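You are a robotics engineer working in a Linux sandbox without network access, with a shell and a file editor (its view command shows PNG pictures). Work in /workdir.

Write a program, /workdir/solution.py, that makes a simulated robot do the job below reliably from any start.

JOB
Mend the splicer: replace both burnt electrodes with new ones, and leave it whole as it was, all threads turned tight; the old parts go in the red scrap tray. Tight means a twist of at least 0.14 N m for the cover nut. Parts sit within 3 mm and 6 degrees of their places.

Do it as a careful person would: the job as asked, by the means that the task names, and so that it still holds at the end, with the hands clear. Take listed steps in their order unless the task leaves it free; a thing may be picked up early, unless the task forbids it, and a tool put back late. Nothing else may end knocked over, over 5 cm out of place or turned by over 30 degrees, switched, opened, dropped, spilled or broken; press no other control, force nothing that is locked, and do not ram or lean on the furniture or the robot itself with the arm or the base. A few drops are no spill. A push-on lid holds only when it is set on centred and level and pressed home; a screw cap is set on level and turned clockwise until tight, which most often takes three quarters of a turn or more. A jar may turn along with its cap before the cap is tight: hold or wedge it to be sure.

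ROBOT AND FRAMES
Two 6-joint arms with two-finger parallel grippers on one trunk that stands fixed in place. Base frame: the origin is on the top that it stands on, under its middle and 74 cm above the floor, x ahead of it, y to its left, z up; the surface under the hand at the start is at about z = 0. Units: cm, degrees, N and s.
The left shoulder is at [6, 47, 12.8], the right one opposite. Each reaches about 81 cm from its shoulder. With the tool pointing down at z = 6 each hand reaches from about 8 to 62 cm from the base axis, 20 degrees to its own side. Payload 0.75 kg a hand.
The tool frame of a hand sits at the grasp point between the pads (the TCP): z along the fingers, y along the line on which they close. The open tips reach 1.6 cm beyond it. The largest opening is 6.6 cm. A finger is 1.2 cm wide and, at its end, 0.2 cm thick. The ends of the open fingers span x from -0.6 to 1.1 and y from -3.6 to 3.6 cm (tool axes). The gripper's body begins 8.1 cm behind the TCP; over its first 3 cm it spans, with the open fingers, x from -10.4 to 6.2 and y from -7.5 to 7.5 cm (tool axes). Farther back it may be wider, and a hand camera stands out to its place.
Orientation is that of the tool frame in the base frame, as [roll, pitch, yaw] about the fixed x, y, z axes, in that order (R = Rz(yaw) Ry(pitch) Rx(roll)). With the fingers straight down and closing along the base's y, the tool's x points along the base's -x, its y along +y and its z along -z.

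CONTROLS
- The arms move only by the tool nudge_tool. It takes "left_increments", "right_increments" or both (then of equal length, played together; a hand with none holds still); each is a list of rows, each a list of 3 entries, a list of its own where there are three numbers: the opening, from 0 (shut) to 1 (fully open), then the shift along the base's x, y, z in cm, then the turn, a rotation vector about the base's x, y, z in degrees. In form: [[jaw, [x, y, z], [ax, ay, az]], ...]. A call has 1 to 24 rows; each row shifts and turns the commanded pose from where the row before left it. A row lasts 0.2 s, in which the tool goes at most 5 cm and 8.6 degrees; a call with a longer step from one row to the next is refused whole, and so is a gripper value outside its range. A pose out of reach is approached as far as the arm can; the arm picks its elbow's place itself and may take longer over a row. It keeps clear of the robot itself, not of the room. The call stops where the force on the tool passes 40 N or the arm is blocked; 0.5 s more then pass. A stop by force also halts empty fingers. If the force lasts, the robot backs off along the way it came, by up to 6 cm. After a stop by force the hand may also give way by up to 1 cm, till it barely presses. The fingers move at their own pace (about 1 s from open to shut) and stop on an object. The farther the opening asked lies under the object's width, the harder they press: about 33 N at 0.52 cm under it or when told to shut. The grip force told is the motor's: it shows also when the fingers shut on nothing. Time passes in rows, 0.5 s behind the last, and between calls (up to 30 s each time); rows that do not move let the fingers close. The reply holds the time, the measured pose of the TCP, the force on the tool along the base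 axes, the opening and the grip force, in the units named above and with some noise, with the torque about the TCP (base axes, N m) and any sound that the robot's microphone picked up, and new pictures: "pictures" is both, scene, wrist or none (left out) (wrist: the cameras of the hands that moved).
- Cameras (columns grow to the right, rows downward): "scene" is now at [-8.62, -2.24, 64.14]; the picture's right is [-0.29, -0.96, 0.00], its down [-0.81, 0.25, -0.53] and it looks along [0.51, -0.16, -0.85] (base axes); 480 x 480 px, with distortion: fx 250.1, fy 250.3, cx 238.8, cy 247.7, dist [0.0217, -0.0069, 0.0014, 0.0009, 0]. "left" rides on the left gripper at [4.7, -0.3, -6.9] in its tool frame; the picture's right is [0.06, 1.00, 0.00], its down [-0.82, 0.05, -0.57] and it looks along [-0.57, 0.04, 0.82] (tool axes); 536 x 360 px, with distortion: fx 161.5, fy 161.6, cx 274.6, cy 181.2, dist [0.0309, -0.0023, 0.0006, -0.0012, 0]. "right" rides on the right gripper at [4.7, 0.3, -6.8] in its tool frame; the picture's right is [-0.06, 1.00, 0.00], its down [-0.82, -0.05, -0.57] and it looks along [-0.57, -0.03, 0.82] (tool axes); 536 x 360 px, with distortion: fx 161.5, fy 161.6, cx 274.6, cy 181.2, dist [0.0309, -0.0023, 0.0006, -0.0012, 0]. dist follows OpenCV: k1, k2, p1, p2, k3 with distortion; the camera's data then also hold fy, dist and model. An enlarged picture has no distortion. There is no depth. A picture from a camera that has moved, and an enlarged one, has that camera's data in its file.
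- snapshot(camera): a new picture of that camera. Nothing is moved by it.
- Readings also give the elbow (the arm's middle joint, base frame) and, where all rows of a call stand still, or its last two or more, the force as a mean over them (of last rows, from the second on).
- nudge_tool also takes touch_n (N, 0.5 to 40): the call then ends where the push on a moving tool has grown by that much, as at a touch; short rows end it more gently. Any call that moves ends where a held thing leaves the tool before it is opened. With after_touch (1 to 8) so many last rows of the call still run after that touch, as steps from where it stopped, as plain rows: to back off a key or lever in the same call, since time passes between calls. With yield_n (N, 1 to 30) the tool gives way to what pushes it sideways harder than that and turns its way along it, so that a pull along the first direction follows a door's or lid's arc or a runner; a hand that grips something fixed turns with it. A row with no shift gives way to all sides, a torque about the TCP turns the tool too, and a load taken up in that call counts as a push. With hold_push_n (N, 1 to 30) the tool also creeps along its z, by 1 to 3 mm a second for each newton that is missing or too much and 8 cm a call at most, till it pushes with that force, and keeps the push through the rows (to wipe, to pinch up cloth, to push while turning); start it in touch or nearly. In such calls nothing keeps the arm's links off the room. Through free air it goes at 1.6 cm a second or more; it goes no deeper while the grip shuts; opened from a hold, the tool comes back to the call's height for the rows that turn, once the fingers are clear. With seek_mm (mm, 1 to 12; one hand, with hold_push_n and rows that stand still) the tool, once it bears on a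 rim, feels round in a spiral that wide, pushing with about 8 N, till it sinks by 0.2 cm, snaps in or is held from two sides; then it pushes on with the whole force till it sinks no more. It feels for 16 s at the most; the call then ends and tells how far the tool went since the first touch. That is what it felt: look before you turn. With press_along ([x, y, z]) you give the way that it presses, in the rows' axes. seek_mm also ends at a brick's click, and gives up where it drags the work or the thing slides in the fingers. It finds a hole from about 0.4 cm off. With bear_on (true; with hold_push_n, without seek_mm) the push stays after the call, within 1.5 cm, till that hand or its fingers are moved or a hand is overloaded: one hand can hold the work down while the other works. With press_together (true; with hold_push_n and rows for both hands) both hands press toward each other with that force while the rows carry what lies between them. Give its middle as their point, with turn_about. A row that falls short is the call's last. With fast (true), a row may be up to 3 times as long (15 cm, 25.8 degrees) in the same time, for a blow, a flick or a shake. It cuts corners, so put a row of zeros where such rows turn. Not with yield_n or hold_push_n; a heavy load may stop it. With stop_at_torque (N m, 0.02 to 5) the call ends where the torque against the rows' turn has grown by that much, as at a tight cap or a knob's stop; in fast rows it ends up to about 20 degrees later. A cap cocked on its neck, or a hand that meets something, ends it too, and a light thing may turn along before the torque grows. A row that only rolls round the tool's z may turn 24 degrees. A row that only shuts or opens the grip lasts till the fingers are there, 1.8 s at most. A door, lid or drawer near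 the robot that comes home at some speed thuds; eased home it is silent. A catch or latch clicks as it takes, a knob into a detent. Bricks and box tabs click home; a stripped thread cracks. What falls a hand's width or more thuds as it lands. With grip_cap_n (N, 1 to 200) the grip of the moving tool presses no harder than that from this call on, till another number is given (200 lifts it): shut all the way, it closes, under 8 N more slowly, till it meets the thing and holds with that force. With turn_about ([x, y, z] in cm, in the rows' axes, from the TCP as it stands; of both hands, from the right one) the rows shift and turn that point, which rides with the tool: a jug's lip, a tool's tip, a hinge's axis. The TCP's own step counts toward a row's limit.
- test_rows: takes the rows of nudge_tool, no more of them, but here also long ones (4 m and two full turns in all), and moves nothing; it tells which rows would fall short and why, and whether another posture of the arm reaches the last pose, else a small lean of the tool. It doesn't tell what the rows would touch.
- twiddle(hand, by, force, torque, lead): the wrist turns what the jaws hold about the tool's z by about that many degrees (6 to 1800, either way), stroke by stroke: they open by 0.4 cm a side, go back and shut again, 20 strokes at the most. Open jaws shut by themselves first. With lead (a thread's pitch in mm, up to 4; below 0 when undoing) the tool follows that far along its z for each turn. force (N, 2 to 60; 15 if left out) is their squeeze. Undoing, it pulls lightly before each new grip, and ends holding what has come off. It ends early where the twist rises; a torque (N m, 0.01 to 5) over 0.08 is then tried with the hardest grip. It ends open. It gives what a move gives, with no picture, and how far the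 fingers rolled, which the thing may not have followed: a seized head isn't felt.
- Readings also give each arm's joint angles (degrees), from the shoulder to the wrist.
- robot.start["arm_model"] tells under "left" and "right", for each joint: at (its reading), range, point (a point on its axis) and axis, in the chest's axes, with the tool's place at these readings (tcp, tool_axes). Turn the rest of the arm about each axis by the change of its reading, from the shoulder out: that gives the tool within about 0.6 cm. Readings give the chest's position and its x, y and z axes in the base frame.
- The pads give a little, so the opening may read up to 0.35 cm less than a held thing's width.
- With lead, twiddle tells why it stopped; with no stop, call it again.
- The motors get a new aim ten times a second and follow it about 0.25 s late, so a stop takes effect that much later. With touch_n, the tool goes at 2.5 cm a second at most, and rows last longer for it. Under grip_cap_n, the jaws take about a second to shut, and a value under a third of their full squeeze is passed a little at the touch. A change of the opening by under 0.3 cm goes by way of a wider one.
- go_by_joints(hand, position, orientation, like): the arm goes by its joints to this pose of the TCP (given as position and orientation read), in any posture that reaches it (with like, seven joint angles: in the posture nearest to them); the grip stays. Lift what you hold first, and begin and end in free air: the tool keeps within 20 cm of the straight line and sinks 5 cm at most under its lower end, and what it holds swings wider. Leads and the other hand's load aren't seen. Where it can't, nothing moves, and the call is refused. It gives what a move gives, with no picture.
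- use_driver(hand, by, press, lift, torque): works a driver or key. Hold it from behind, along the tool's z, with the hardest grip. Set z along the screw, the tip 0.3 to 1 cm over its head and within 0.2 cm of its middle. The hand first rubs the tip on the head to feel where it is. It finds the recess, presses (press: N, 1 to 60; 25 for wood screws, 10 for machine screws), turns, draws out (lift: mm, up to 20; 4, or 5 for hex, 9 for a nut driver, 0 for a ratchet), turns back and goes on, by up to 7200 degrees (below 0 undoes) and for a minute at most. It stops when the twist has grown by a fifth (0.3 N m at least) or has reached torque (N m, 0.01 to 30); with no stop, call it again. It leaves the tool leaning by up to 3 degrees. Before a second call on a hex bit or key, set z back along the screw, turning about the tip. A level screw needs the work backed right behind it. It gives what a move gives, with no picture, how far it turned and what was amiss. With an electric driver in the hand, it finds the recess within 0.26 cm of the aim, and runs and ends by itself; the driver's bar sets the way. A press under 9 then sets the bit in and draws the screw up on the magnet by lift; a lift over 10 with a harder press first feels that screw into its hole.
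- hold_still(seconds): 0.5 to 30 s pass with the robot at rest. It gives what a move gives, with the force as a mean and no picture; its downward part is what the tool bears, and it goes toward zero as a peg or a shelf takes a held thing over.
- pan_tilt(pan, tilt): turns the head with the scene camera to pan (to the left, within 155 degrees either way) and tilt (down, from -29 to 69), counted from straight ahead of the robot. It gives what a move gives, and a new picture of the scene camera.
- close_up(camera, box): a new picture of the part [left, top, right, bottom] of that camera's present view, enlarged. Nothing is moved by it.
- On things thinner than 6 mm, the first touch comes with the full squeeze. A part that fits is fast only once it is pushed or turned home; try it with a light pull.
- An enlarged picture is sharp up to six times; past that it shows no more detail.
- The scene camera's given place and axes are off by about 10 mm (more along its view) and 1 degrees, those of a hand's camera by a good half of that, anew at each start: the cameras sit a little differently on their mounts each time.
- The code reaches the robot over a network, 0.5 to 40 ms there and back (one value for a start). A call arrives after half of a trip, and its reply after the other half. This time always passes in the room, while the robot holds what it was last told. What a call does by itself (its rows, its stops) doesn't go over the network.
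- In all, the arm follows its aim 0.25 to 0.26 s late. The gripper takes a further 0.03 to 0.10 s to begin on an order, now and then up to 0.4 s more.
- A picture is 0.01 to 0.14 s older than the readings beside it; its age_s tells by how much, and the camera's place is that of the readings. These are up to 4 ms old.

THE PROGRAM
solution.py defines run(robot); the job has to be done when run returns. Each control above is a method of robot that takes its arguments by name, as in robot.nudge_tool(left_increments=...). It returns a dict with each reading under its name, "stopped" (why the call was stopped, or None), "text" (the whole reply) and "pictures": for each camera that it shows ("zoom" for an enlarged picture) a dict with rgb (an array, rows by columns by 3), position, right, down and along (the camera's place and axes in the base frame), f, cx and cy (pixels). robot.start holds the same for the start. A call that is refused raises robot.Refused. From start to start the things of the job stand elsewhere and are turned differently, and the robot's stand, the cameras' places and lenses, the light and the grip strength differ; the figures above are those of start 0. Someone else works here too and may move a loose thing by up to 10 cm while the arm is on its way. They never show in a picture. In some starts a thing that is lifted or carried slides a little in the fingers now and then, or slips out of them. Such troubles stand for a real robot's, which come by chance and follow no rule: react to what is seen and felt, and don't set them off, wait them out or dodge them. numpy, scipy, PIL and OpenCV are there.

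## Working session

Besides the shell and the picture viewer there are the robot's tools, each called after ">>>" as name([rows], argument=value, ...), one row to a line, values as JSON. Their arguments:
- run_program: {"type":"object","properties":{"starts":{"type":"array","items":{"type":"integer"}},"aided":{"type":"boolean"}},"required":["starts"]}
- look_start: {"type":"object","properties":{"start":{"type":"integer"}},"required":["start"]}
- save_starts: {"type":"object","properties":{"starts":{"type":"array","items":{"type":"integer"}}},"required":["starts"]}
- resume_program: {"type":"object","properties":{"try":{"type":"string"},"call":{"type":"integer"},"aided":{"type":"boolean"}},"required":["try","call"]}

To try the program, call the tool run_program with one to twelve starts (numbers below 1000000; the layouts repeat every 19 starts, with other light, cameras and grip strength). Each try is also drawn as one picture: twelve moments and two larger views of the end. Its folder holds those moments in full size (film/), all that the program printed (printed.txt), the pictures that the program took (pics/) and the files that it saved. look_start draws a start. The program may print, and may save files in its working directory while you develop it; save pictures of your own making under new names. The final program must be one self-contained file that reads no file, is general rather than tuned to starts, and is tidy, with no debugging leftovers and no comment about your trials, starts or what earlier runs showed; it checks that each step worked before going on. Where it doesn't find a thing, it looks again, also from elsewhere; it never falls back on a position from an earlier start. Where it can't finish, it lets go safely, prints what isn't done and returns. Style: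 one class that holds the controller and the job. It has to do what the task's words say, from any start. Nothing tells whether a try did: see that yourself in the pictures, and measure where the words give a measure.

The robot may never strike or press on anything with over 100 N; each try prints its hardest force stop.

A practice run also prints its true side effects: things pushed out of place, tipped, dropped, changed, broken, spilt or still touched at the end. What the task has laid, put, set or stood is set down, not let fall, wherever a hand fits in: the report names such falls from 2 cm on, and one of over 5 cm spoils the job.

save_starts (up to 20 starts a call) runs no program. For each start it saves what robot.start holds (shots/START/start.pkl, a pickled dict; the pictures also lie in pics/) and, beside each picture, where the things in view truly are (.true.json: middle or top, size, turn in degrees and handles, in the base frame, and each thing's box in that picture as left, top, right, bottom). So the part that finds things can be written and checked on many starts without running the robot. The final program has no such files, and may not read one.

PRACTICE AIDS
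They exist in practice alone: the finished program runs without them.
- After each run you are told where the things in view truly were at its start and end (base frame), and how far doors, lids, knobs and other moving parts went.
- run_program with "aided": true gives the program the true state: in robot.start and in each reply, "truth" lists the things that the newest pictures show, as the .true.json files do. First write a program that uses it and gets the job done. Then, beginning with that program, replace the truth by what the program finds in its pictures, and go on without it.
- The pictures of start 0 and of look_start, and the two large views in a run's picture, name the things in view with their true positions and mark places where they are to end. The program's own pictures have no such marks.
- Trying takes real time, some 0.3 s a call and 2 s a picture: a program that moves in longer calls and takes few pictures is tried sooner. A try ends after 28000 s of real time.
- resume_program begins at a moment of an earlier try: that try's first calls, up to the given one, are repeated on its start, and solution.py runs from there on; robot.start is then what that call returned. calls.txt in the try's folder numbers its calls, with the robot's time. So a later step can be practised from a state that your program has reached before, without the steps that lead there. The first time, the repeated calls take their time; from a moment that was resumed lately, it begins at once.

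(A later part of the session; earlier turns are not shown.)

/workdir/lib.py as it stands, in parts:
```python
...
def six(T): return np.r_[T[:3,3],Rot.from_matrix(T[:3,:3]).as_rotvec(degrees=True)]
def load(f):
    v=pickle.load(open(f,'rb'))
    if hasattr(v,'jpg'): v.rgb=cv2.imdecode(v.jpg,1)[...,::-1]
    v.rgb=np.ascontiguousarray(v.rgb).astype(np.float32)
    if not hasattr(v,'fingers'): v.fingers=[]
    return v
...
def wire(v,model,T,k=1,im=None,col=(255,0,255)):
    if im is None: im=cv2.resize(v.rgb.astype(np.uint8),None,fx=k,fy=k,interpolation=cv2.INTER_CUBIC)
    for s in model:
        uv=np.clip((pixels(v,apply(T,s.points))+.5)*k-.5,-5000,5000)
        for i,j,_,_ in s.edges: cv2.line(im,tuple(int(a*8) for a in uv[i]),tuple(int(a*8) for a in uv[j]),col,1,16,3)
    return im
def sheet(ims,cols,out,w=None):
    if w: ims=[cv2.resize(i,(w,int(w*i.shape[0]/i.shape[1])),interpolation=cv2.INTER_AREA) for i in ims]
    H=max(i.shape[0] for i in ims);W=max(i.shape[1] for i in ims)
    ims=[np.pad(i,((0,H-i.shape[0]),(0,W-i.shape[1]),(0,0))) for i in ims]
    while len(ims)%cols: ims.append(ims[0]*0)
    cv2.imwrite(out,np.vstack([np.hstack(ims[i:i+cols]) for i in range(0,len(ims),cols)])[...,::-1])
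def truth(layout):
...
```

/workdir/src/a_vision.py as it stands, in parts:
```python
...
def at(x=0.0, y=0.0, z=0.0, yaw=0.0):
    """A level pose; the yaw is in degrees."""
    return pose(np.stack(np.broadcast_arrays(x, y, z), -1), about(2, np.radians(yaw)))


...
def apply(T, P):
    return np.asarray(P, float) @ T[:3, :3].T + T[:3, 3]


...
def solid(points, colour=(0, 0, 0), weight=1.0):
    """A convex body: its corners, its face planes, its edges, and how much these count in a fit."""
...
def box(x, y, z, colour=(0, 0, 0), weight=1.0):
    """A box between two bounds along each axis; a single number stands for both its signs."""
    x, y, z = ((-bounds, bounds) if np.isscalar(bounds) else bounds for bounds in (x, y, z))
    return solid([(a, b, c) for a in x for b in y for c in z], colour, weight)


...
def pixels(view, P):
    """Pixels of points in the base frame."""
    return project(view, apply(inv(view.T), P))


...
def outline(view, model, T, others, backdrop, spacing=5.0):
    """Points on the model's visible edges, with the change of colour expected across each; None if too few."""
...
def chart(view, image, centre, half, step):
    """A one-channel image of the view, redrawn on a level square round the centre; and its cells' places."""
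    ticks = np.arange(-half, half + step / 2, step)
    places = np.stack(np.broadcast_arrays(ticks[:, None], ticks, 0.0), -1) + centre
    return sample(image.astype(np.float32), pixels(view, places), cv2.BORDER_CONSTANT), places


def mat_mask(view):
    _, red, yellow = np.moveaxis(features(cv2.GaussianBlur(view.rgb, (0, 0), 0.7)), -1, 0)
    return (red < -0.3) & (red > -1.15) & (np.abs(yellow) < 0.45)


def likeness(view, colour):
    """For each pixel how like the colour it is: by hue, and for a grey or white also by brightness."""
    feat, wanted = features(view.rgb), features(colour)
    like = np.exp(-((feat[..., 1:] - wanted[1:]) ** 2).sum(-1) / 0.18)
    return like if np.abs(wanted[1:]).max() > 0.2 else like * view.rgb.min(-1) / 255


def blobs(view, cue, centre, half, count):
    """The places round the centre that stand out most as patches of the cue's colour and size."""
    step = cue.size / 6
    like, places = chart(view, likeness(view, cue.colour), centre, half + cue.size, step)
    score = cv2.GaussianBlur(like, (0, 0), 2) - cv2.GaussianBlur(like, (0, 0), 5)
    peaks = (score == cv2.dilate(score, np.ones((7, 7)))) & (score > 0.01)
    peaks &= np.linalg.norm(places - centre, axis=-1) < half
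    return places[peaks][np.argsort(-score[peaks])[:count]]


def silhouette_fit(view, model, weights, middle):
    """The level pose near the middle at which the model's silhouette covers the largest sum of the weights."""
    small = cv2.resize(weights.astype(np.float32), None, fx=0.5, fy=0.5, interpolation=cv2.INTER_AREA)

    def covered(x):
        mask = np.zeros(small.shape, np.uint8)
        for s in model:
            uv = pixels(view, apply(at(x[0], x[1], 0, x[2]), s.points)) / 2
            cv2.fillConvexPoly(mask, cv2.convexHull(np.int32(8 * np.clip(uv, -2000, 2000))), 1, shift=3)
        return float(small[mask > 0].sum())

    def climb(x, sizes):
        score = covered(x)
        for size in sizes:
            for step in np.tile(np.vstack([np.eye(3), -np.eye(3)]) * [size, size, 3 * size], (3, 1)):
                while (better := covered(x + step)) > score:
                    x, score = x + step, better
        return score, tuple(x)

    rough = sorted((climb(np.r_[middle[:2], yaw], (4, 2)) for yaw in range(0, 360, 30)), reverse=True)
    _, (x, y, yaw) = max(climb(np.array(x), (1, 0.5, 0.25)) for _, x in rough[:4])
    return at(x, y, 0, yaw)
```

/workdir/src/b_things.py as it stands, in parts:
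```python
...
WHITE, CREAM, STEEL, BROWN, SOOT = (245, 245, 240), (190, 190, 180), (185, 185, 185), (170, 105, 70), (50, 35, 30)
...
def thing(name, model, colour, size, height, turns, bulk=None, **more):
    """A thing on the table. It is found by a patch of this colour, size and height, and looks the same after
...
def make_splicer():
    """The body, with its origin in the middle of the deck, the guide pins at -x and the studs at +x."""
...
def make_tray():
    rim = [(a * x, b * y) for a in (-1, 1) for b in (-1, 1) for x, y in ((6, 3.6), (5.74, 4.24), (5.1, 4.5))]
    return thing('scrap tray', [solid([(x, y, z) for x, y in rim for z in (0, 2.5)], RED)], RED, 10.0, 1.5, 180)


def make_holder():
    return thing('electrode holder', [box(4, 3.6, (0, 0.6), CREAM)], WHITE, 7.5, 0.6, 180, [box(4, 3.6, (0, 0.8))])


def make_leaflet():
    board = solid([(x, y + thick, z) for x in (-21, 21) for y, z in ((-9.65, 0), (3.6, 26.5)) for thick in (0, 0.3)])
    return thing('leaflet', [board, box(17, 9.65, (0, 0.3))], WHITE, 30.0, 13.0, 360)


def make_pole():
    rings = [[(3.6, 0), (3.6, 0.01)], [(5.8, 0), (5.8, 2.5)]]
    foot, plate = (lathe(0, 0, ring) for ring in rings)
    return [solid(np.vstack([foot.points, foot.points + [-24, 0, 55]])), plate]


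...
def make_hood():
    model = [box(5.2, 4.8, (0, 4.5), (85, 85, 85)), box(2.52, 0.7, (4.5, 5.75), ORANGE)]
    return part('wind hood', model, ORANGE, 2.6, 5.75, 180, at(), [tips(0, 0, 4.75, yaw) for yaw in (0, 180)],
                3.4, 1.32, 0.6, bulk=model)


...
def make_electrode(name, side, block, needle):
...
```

```bash
cd /workdir; cat > t20.py <<'E'
from lib import *
ims=[]
L=make_leaflet()
for l in range(19):
    d=glob.glob(f'runs/02[56]_start{l+19}')[0];v=load(d+'/whole.pkl');tr=truth(l);t=time.time()
    c=blobs(v,L.cue,np.array([20,0,13.]),60,2)
    w=likeness(v,WHITE)-.3
    T=silhouette_fit(v,L.model[:1],w,c[0])
    print(l,c.round().tolist(),six(T)[[0,1,5]],[(x['centre'],x['yaw']) for x in tr.get('leaflet',[])][:1],'%.1f'%(time.time()-t))
    im=wire(v,L.model,T);im=wire(v,make_pole(),np.eye(4),im=im,col=(255,255,0));ims.append(im)
sheet(ims,5,'pics/m_l1.png',400)
E
python3 t20.py
```

```text
0 [[50.0, -10.0, 13.0], [-20.0, 30.0, 13.0]] [ 40.5 -11.  -90. ] [([39.8, -12.6, 13.3], -91.0)] 0.1
1 [[-20.0, 25.0, 13.0], [30.0, 50.0, 13.0]] [-22.25  20.25  66.  ] [([43.8, -5.0, 13.3], -94.0)] 0.1
2 [[55.0, -5.0, 13.0], [-15.0, 25.0, 13.0]] [ 46.5   -4.75 -86.25] [([44.7, -5.6, 13.3], -84.0)] 0.1
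3 [[-20.0, 10.0, 13.0], [30.0, -55.0, 13.0]] [-20.    4.5  90. ] [] 0.1
4 [[55.0, -10.0, 13.0], [-20.0, 30.0, 13.0]] [ 42.25   0.   -94.5 ] [([40.3, 0.1, 13.3], -94.0)] 0.1
5 [[-20.0, 25.0, 13.0], [-20.0, -25.0, 13.0]] [-22.   19.5  78. ] [([41.4, -14.1, 13.3], -90.0)] 0.1
6 [[50.0, 5.0, 13.0], [-20.0, -20.0, 13.0]] [ 43.5   -0.25 -89.25] [] 0.1
7 [[60.0, -15.0, 13.0], [-20.0, 35.0, 13.0]] [ 48.75 -12.25 -93.  ] [([47.2, -11.9, 13.3], -94.0)] 0.1
8 [[55.0, -25.0, 13.0], [-15.0, 25.0, 13.0]] [ 41.5  -14.75 -83.25] [([41.8, -15.6, 13.3], -86.0)] 0.1
9 [[65.0, -10.0, 13.0], [-20.0, -20.0, 13.0]] [ 48.75 -11.5  -85.5 ] [([46.7, -10.6, 13.3], -83.0)] 0.2
10 [[-25.0, -10.0, 13.0], [-25.0, 15.0, 13.0]] [-24.5   -2.5   89.25] [] 0.2
11 [[50.0, 0.0, 13.0], [-20.0, 30.0, 13.0]] [  41.5     2.25 -102.  ] [] 0.2
12 [[-20.0, -25.0, 13.0], [-20.0, 25.0, 13.0]] [-20.   -27.75 100.5 ] [([17.4, -14.3, 13.3], 86.0)] 0.2
13 [[65.0, -20.0, 13.0], [-20.0, 35.0, 13.0]] [ 49. -13. -87.] [([48.6, -12.7, 13.3], -87.0)] 0.2
14 [[55.0, -5.0, 13.0], [-20.0, 30.0, 13.0]] [  44.25   -5.25 -105.  ] [([44.2, -3.7, 13.3], -108.0)] 0.1
15 [[-25.0, 20.0, 13.0], [40.0, 15.0, 13.0]] [-28.    23.25 108.  ] [] 0.1
16 [[-20.0, 5.0, 13.0], [40.0, 20.0, 13.0]] [-25.25   7.    93.75] [] 0.1
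17 [[-30.0, 20.0, 13.0], [40.0, 15.0, 13.0]] [-26.     8.75  90.  ] [] 0.1
18 [[60.0, -10.0, 13.0], [-20.0, 30.0, 13.0]] [ 49.    -6.   -81.75] [([48.6, -8.6, 13.3], -82.0)] 0.1
```

View /workdir/pics/m_l1.png

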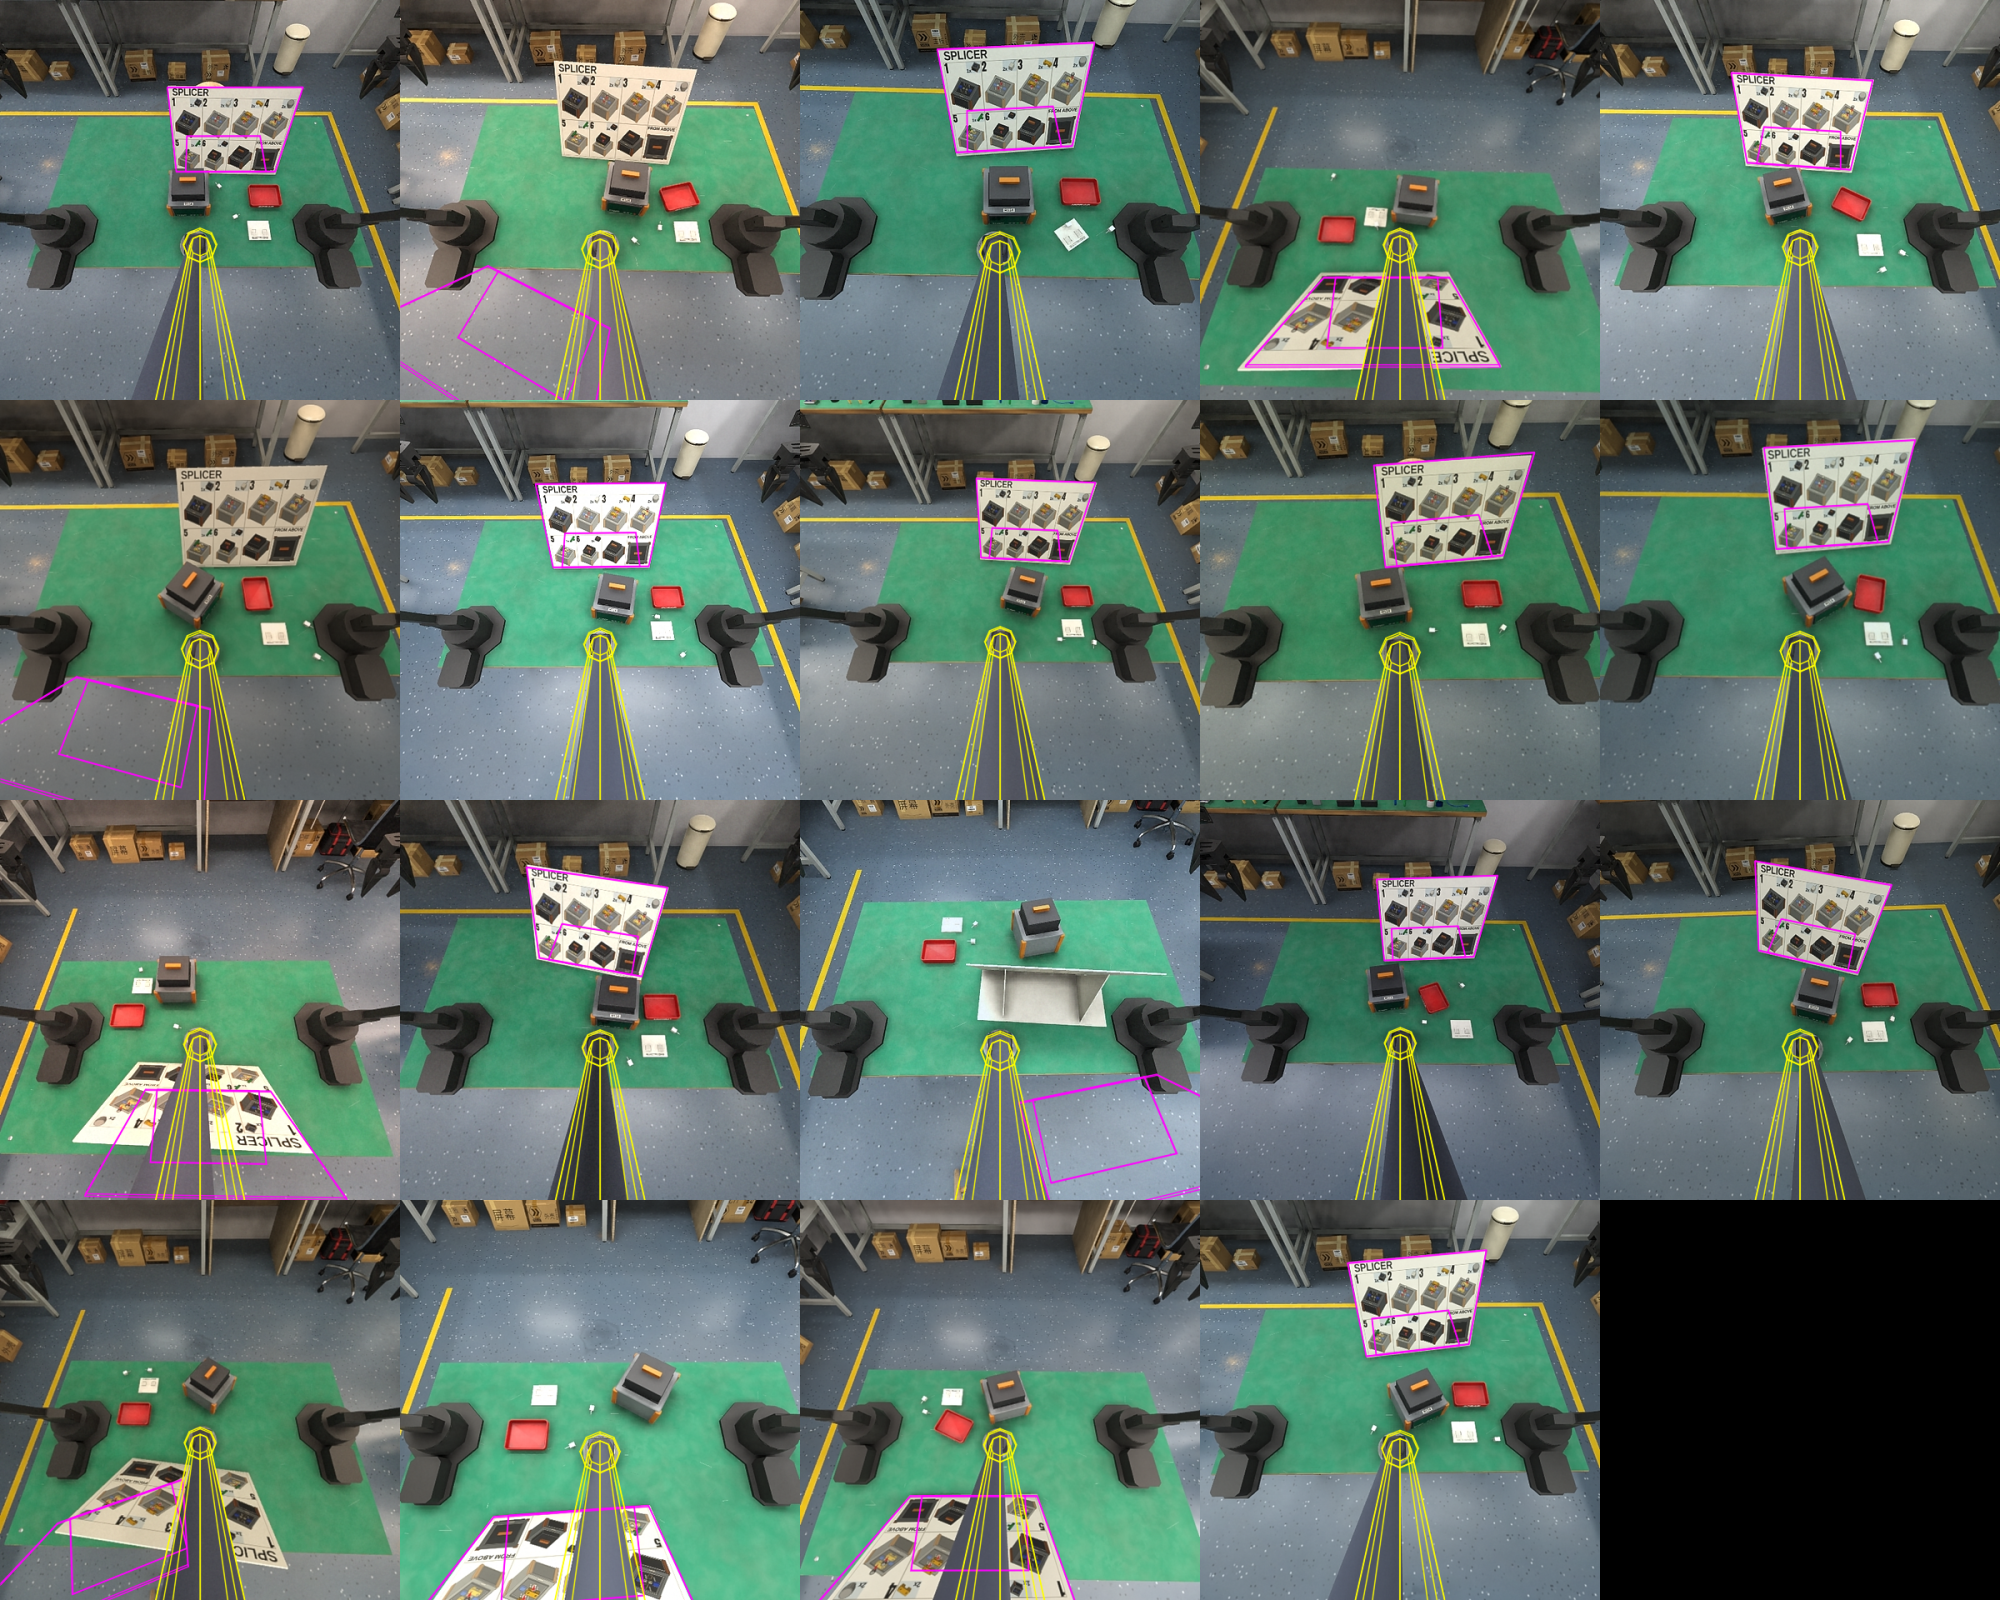

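```bash
cd /workdir; python3 - <<'E'
s=open('src/a_vision.py').read()
old=s[s.index('def silhouette_fit('):]
new='''def paper_mask(view):
    """For each pixel 1 on white paper, -1 on the mat and 0 on what is dark."""
    mat = mat_mask(view)
    light = (view.rgb * [1.6, 0.4, -1.0]).sum(-1) / np.median(view.rgb[mat][:, 1])
    return np.where(mat, -1, np.interp(light, [0.5, 0.7, 1.0, 1.3], [0, -0.4, -0.4, 1]))


def silhouette_fit(view, model, weights, places):
    """The level pose near one of the places at which the model's silhouette covers most of the weights."""
    small = cv2.resize(weights.astype(np.float32), None, fx=0.5, fy=0.5, interpolation=cv2.INTER_AREA)

    def covered(x):
        mask = np.zeros(small.shape, np.uint8)
        for s in model:
            uv = pixels(view, apply(at(x[0], x[1], 0, x[2]), s.points)) / 2
            cv2.fillConvexPoly(mask, cv2.convexHull(np.int32(8 * np.clip(uv, -2000, 2000))), 1, shift=3)
        return float(small[mask > 0].sum())

    def climb(x):
        score = covered(x)
        for size in (4, 2, 1, 0.5):
            for step in np.tile(np.vstack([np.eye(3), -np.eye(3)]) * [size, size, 3 * size], (3, 1)):
                while (better := covered(x + step)) > score:
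                    x, score = x + step, better
        return score, tuple(x)

    rough = sorted((np.r_[place[:2], yaw] for place in places for yaw in range(0, 360, 30)), key=covered)
    _, (x, y, yaw) = max(climb(x) for x in rough[-12:])
    return at(x, y, 0, yaw)

'''
open('src/a_vision.py','w').write(s.replace(old,new))
E
cat > t20.py <<'E'
from lib import *
ims=[]
L=make_leaflet()
for l in range(19):
    d=glob.glob(f'runs/02[56]_start{l+19}')[0];v=load(d+'/whole.pkl');tr=truth(l);t=time.time()
    m,places=chart(v,mat_mask(v),np.array([10,0,0.]),70,1.0)
    P=places[m>.5];hull=cv2.convexHull(P[:,:2].astype(np.float32))
    c=[p for p in places[::8,::8].reshape(-1,3) if cv2.pointPolygonTest(hull,(float(p[0]),float(p[1])),True)>4]
    w=paper_mask(v)
    T=silhouette_fit(v,L.model,w,c)
    print(l,len(c),six(T)[[0,1,5]],[(x['centre'],x['yaw']) for x in tr.get('leaflet',[])][:1],'%.1f'%(time.time()-t))
    im=wire(v,L.model,T,im=np.repeat(((w+1)*127).astype(np.uint8)[...,None],3,2).copy());ims.append(im)
sheet(ims,5,'pics/m_l2.png',320)
E
python3 t20.py
```

```text
0 98 [ 41.  -11.  -94.5] [([39.8, -12.6, 13.3], -91.0)] 0.4
1 97 [ 45.   -6.5 -96. ] [([43.8, -5.0, 13.3], -94.0)] 0.3
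2 103 [ 46.5  -5.  -85.5] [([44.7, -5.6, 13.3], -84.0)] 0.5
3 98 [-20.    4.5  90. ] [] 0.4
4 112 [ 42.    0.  -94.5] [([40.3, 0.1, 13.3], -94.0)] 0.3
5 98 [ 42.5 -14.5 -90. ] [([41.4, -14.1, 13.3], -90.0)] 0.4
6 98 [ 44.   -0.5 -90. ] [] 0.5
7 97 [ 48.5 -12.5 -94.5] [([47.2, -11.9, 13.3], -94.0)] 0.4
8 98 [ 41.5 -15.  -84. ] [([41.8, -15.6, 13.3], -86.0)] 0.4
9 98 [ 50.  -11.5 -90. ] [([46.7, -10.6, 13.3], -83.0)] 0.4
10 91 [-17.5   1.5  88.5] [] 0.4
11 112 [  41.5    2.5 -103.5] [] 0.5
12 98 [ 16. -11. 105.] [([17.4, -14.3, 13.3], 86.0)] 0.5
13 98 [ 49. -13. -87.] [([48.6, -12.7, 13.3], -87.0)] 0.5
14 91 [  44.5   -5.5 -105. ] [([44.2, -3.7, 13.3], -108.0)] 0.4
15 107 [-19.    5.5  82.5] [] 0.4
16 92 [-25.5   7.   94.5] [] 0.4
17 107 [-26.5   9.5  94.5] [] 0.5
18 98 [ 49.  -6. -81.] [([48.6, -8.6, 13.3], -82.0)] 0.5
```

View /workdir/pics/m_l2.png

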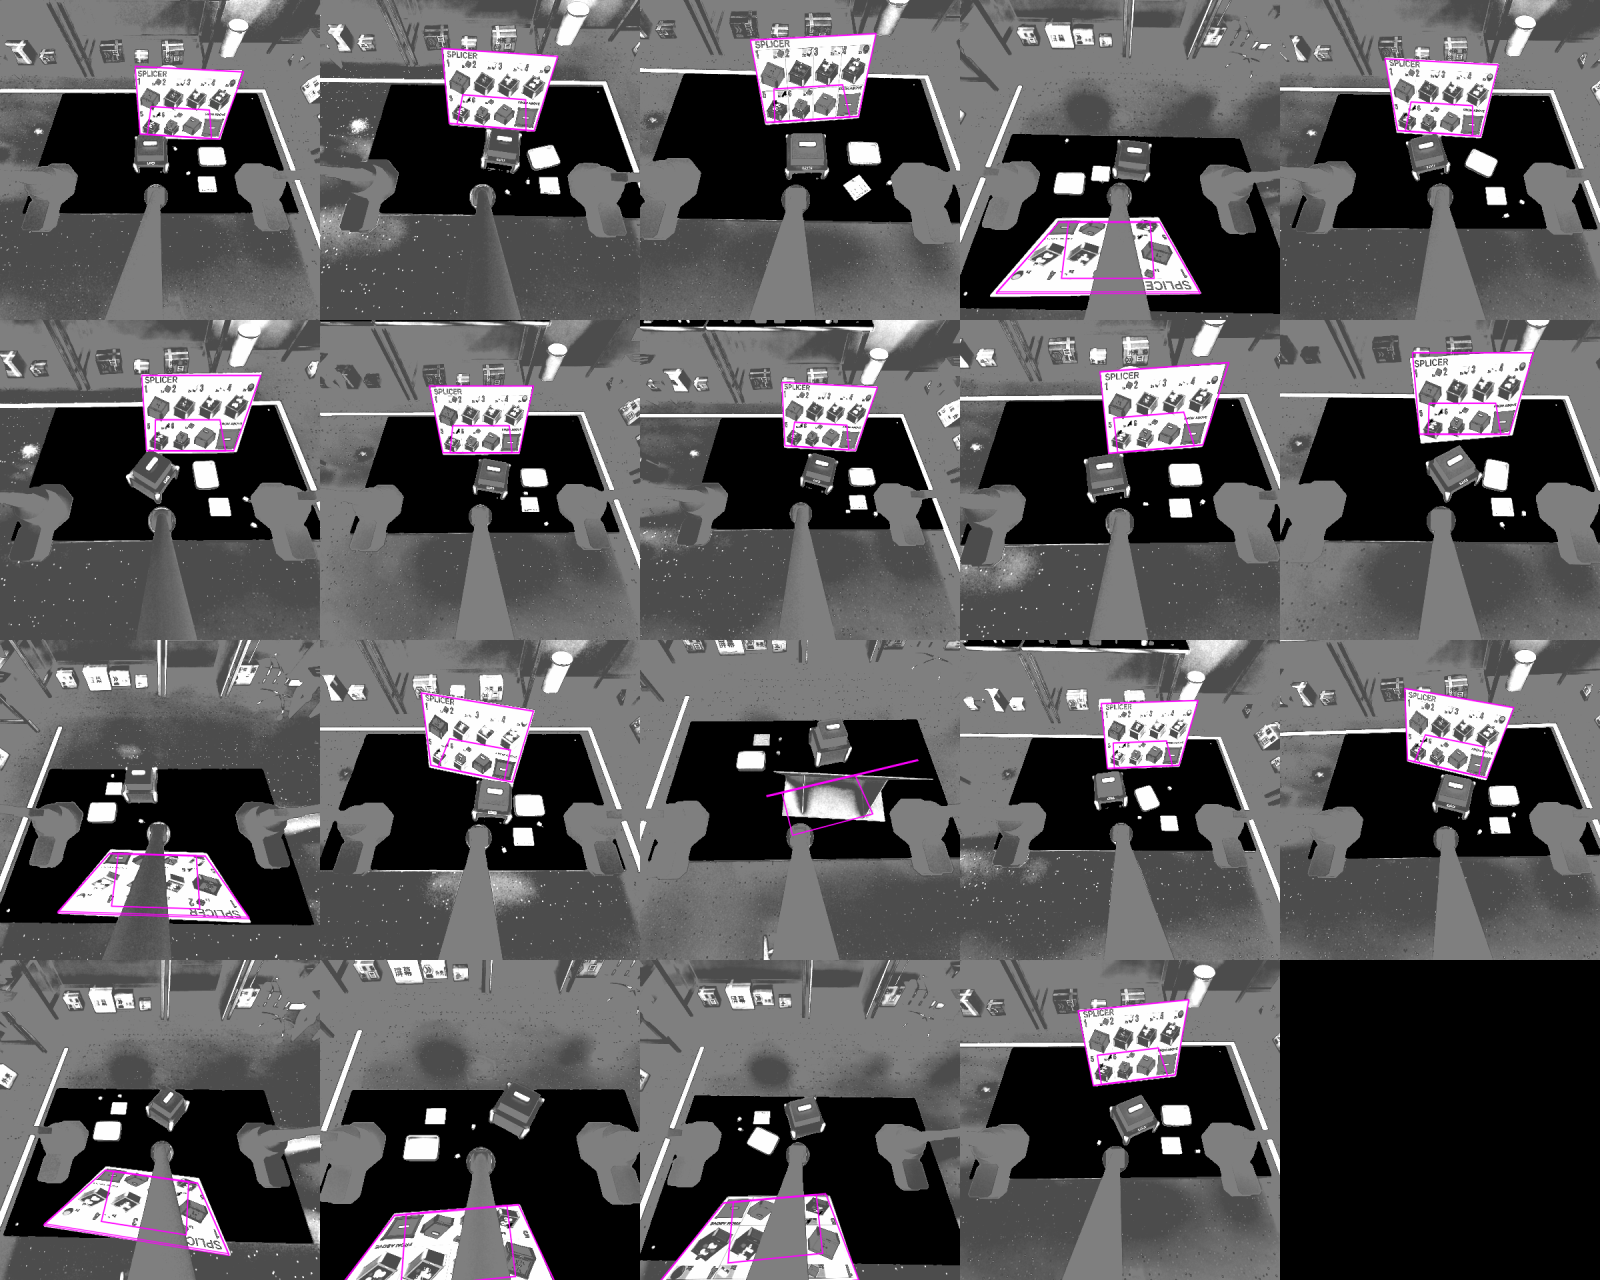

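```bash
cd /workdir; python3 - <<'E'
s=open('src/a_vision.py').read()
old=s[s.index('def paper_mask('):s.index('def silhouette_fit(')]
new='''def hull_of(mask):
    corners = cv2.convexHull(cv2.findNonZero(cv2.erode(np.uint8(mask), np.ones((3, 3)))))
    return cv2.fillConvexPoly(np.zeros(mask.shape, np.uint8), corners, 1) > 0


def paper_mask(view, table):
    """For each pixel 1 on white paper and -1 on the mat; a grey counts for paper only within the table's outline."""
    mat = mat_mask(view)
    light = view.rgb @ [1.6, 0.4, -1.0] / np.median(view.rgb[mat][:, 1])
    inside = cv2.fillConvexPoly(np.zeros(mat.shape, np.uint8), cv2.convexHull(np.int32(pixels(view, table))), 1)
    grey = np.where(inside, 0.3, -0.4) * np.interp(light, [0.5, 0.7], [0, 1])
    return np.where(mat, -1, grey + (1 - grey) * np.interp(light, [1.0, 1.3], [0, 1]))


'''
open('src/a_vision.py','w').write(s.replace(old,new))
s=open('src/b_things.py').read()
old=s[s.index('def make_leaflet('):s.index('def make_pole(')]
new='''def make_leaflet():
    """A leaning board on two props and a foot."""
    board = [(x, y + thick, z) for x in (-21, 21) for y, z in ((-9.65, 0), (3.6, 26.5)) for thick in (0, 0.3)]
    props = [(x, y, z) for x in (-12, 12) for y, z in ((-9.3, 0), (9.65, 0), (2.0, 22.0))]
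    model = [solid(board, WHITE), solid(props, WHITE), box(17, 9.65, (0, 0.3), WHITE)]
    return thing('leaflet', model, WHITE, 30.0, 13.0, 360, bulk=model)


'''
open('src/b_things.py','w').write(s.replace(old,new))
E
cat > t20.py <<'E'
from lib import *
L=make_leaflet()
for l in range(19):
    d=glob.glob(f'runs/02[56]_start{l+19}')[0];v=load(d+'/whole.pkl');tr=truth(l);t=time.time()
    m,places=chart(v,mat_mask(v),np.array([10,0,0.]),70,1.0)
    table=hull_of(m>.5)
    T=silhouette_fit(v,L.model,paper_mask(v,places[table]),places[::8,::8][table[::8,::8]])
    print(l,six(T)[[0,1,5]],[(x['centre'],x['yaw']) for x in tr.get('leaflet',[])][:1],'%.1f'%(time.time()-t))
    if l==12:
        im=wire(v,L.model,T,4);im0=wire(v,[],T,4);sheet([im[700:1200,700:1700],im0[700:1200,700:1700]],1,'pics/m_l3.png')
E
python3 t20.py
```

```text
0 [ 41.  -11.  -91.5] [([39.8, -12.6, 13.3], -91.0)] 0.5
1 [ 45.   -6.5 -96. ] [([43.8, -5.0, 13.3], -94.0)] 0.5
2 [ 46.5  -5.  -85.5] [([44.7, -5.6, 13.3], -84.0)] 0.5
3 [-20.    4.5  90. ] [] 0.6
4 [ 42.    0.  -94.5] [([40.3, 0.1, 13.3], -94.0)] 0.4
5 [ 42.5 -14.5 -90. ] [([41.4, -14.1, 13.3], -90.0)] 0.4
6 [ 44.   -0.5 -90. ] [] 0.4
7 [ 48.5 -12.5 -94.5] [([47.2, -11.9, 13.3], -94.0)] 0.5
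8 [ 41.5 -15.  -84. ] [([41.8, -15.6, 13.3], -86.0)] 0.4
9 [ 48.5 -11.5 -84. ] [([46.7, -10.6, 13.3], -83.0)] 0.4
10 [-17.5   1.5  88.5] [] 0.4
11 [  41.5    2.5 -103.5] [] 0.6
12 [ 17.  -10.5  87. ] [([17.4, -14.3, 13.3], 86.0)] 0.4
13 [ 49. -13. -87.] [([48.6, -12.7, 13.3], -87.0)] 0.4
14 [  44.    -5.5 -105. ] [([44.2, -3.7, 13.3], -108.0)] 0.5
15 [-19.    5.5  82.5] [] 0.5
16 [-25.5   7.   93. ] [] 0.5
17 [-26.5   9.   91.5] [] 0.5
18 [ 49.  -6. -81.] [([48.6, -8.6, 13.3], -82.0)] 0.5
```

View /workdir/pics/m_l3.png

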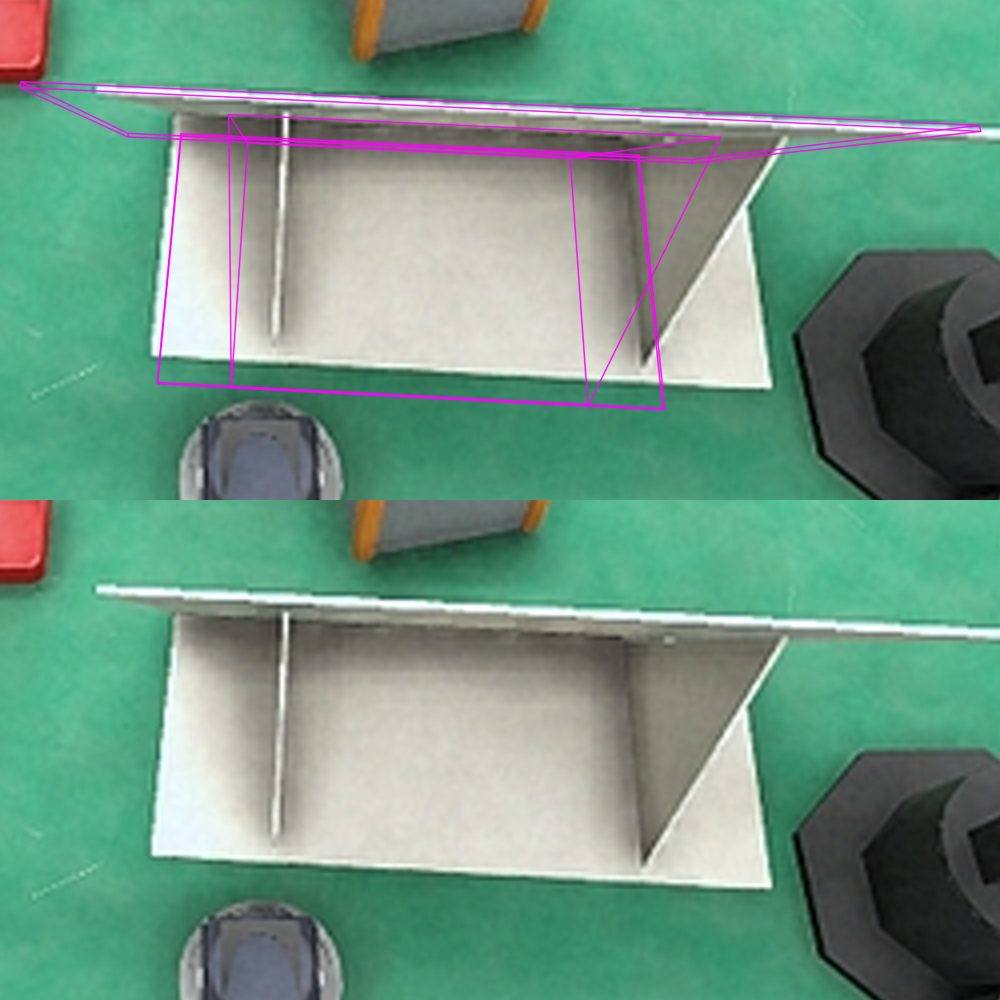

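```bash
cd /workdir; sed -i 's/for x in (-12, 12) for y, z in ((-9.3, 0), (9.65, 0), (2.0, 22.0))/for x in (-12.7, 12.7) for y, z in ((-9.3, 0), (9.0, 0), (2.5, 23.0))/; s/box(17, 9.65, (0, 0.3), WHITE)/box(21, 9.65, (0, 0.3), WHITE)/' src/b_things.py; python3 t20.py | sed -n '1,3p;13p'
cat > t21.py <<'E'
from lib import *
th=dict(body=make_splicer(),tray=make_tray(),holder=make_holder(),electrode=make_electrode('new',1,WHITE,WHITE))
hood=make_hood()
names=dict(body='splicer body',tray='red scrap tray',holder='electrode holder',electrode='new electrode')
for l in range(19):
    d=glob.glob(f'runs/02[56]_start{l+19}')[0];v=load(d+'/whole.pkl');tr=truth(l);o=[]
    for k,cue,z in(('body',hood.cue,15.75),('tray',th['tray'].cue,1.5),('holder',th['holder'].cue,.6),('electrode',th['electrode'].cue,1.0)):
        c=blobs(v,cue,np.array([10,0,z]),65,60)
        m,places=chart(v,mat_mask(v),np.array([10,0,0.]),70,1.0);table=hull_of(m>.5)
        i=np.round(c[:,:2]-places[0,0,:2]).astype(int);c=c[table[i[:,0],i[:,1]]]
        for t in tr.get(names[k],[]):
            e=np.linalg.norm(c[:,:2]-t['centre'][:2],axis=1);ok=np.nonzero(e<3.5)[0]
            o.append('%s#%s(%.1f)'%(k[0],ok[0] if len(ok) else None,e[ok[0]] if len(ok) else e.min()))
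    print(l,*o)
E
python3 t21.py
```

```text
0 [ 41.  -11.  -91.5] [([39.8, -12.6, 13.3], -91.0)] 0.4
1 [ 45.   -6.5 -96. ] [([43.8, -5.0, 13.3], -94.0)] 0.4
2 [ 46.5  -5.  -85.5] [([44.7, -5.6, 13.3], -84.0)] 0.5
12 [ 18.  -13.5  90. ] [([17.4, -14.3, 13.3], 86.0)] 0.4
0 b#0(2.3) t#0(2.3) h#0(2.3) e#0(2.6) e#1(1.6)
1 b#5(1.5) t#0(0.4) h#0(0.4) e#1(0.9) e#0(0.8)
2 b#0(1.2) t#0(2.1) h#0(2.0) e#2(1.6) e#0(0.8)
3 b#0(0.6) t#0(1.2) h#0(1.4) e#0(1.1) e#5(2.2)
4 b#0(0.5) t#0(1.7) h#0(0.4) e#0(0.6) e#1(0.9)
5 b#0(0.9) t#0(0.7) h#0(1.5) e#1(1.0) e#0(1.2)
6 b#4(1.5) t#0(0.6) h#0(0.4) e#0(1.2) e#1(1.0)
7 b#0(0.7) t#0(1.2) h#0(0.4) e#0(0.7) e#1(0.5)
8 b#0(1.3) t#0(0.6) h#0(1.0) e#0(1.3) e#1(0.4)
9 b#0(0.6) t#0(0.8) h#0(0.4) e#0(1.6) e#1(0.5)
10 b#0(0.2) t#0(2.3) h#0(0.4) e#0(0.2) e#1(1.7)
11 b#0(0.2) t#0(0.6) e#1(0.9) e#0(1.1)
12 b#1(1.3) t#0(2.5) h#0(1.0) e#0(1.0) e#1(1.8)
13 b#0(0.4) t#0(0.6) h#0(0.4) e#0(1.3) e#1(1.1)
14 b#0(1.9) t#0(1.8) h#0(2.8) e#0(2.4) e#1(3.0)
15 b#0(1.1) t#0(2.3) h#0(1.4) e#1(1.1) e#0(2.4)
16 b#2(1.4) h#0(0.4) e#0(1.1) e#1(0.7)
17 b#0(0.5) t#0(1.8) h#0(0.4) e#1(1.3) e#0(2.1)
18 b#0(1.9) t#None(3.8) h#0(2.3) e#1(1.1) e#0(1.5)
```

```bash
cd /workdir; python3 - <<'E'
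s=open('src/a_vision.py').read()
old=s[s.index('def blobs('):s.index('def hull_of(')]
new='''def blobs(view, cue, centre, half):
    """The places round the centre that stand out as patches of the cue's colour and size, the clearest first."""
    step = min(cue.size / 6, 0.5)
    like, places = chart(view, likeness(view, cue.colour), centre, half + cue.size, step)
    size = cue.size / step
    score = cv2.GaussianBlur(like, (0, 0), size / 3) - cv2.GaussianBlur(like, (0, 0), size / 1.2)
    peaks = (score == cv2.dilate(score, np.ones((int(size) | 1,) * 2))) & (score > 0.01)
    peaks &= np.linalg.norm(places - centre, axis=-1) < half
    return places[peaks][np.argsort(-score[peaks])]


'''
open('src/a_vision.py','w').write(s.replace(old,new))
E
sed -i 's/,65,60)/,65)/' t21.py; python3 t21.py | sed -n '3,4p;15p;19p'
cat > t22.py <<'E'
from lib import *
ims=[]
for s in(21,22):
    for f in sorted(glob.glob(f'runs/025_start{s}/z*_holder.pkl')): ims.append(load(f).rgb.astype(np.uint8))
for f in sorted(glob.glob(f'runs/025_start19/z*_elec*.pkl'))[:1]+sorted(glob.glob(f'runs/025_start21/z*_elec*.pkl'))[1:]+sorted(glob.glob(f'runs/025_start24/z*_holder.pkl'))+sorted(glob.glob(f'runs/025_start24/z*_tray.pkl'))[:1]: ims.append(load(f).rgb.astype(np.uint8))
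sheet(ims,3,'pics/m_h1.png',600)
E
python3 t22.py
```

```text
2 b#0(1.2) t#0(2.0) h#0(1.7) e#2(1.6) e#0(0.8)
3 b#0(0.6) t#0(1.1) h#0(0.8) e#0(1.1) e#5(2.2)
14 b#0(1.9) t#0(1.6) h#0(2.5) e#0(2.4) e#1(3.0)
18 b#0(1.9) t#0(3.0) h#0(2.0) e#1(1.1) e#0(1.5)
```

View /workdir/pics/m_h1.png

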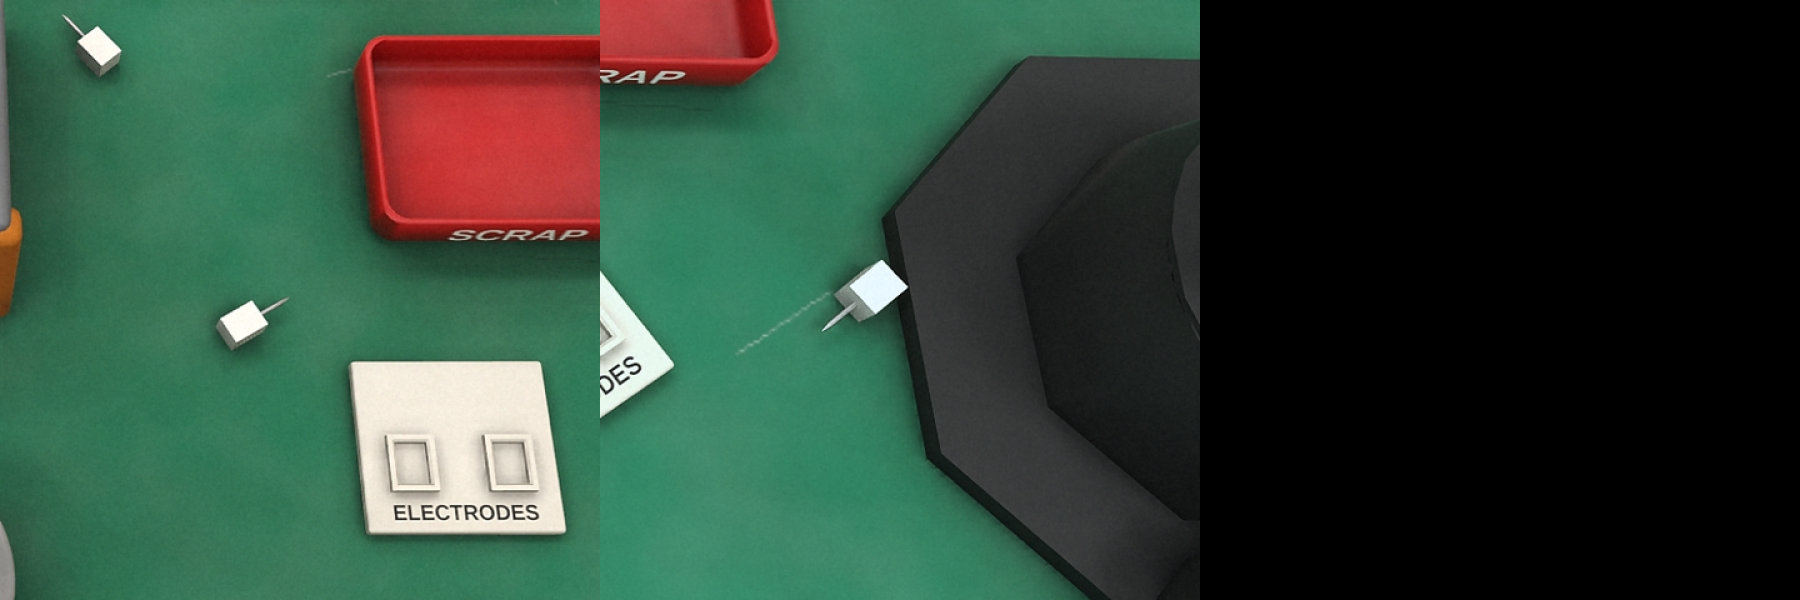

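```bash
cd /workdir; ls runs/025_start21 runs/025_start22 | grep z; cat > t22.py <<'E'
from lib import *
ims=[]
for s in(21,22):
    for f in sorted(glob.glob(f'runs/025_start{s}/z*_elec*.pkl')):
        v=load(f)
        if v.thing['centre'][2]>1: ims.append(v.rgb.astype(np.uint8)[90:390,90:390])
sheet([cv2.resize(i,None,fx=2.5,fy=2.5,interpolation=cv2.INTER_CUBIC) for i in ims],2,'pics/m_h2.png')
E
python3 t22.py
```

```text
z0_body.pkl
z1_electrode.pkl
z2_electrode.pkl
z5_tray.pkl
z0_body.pkl
z1_electrode.pkl
z2_electrode.pkl
```

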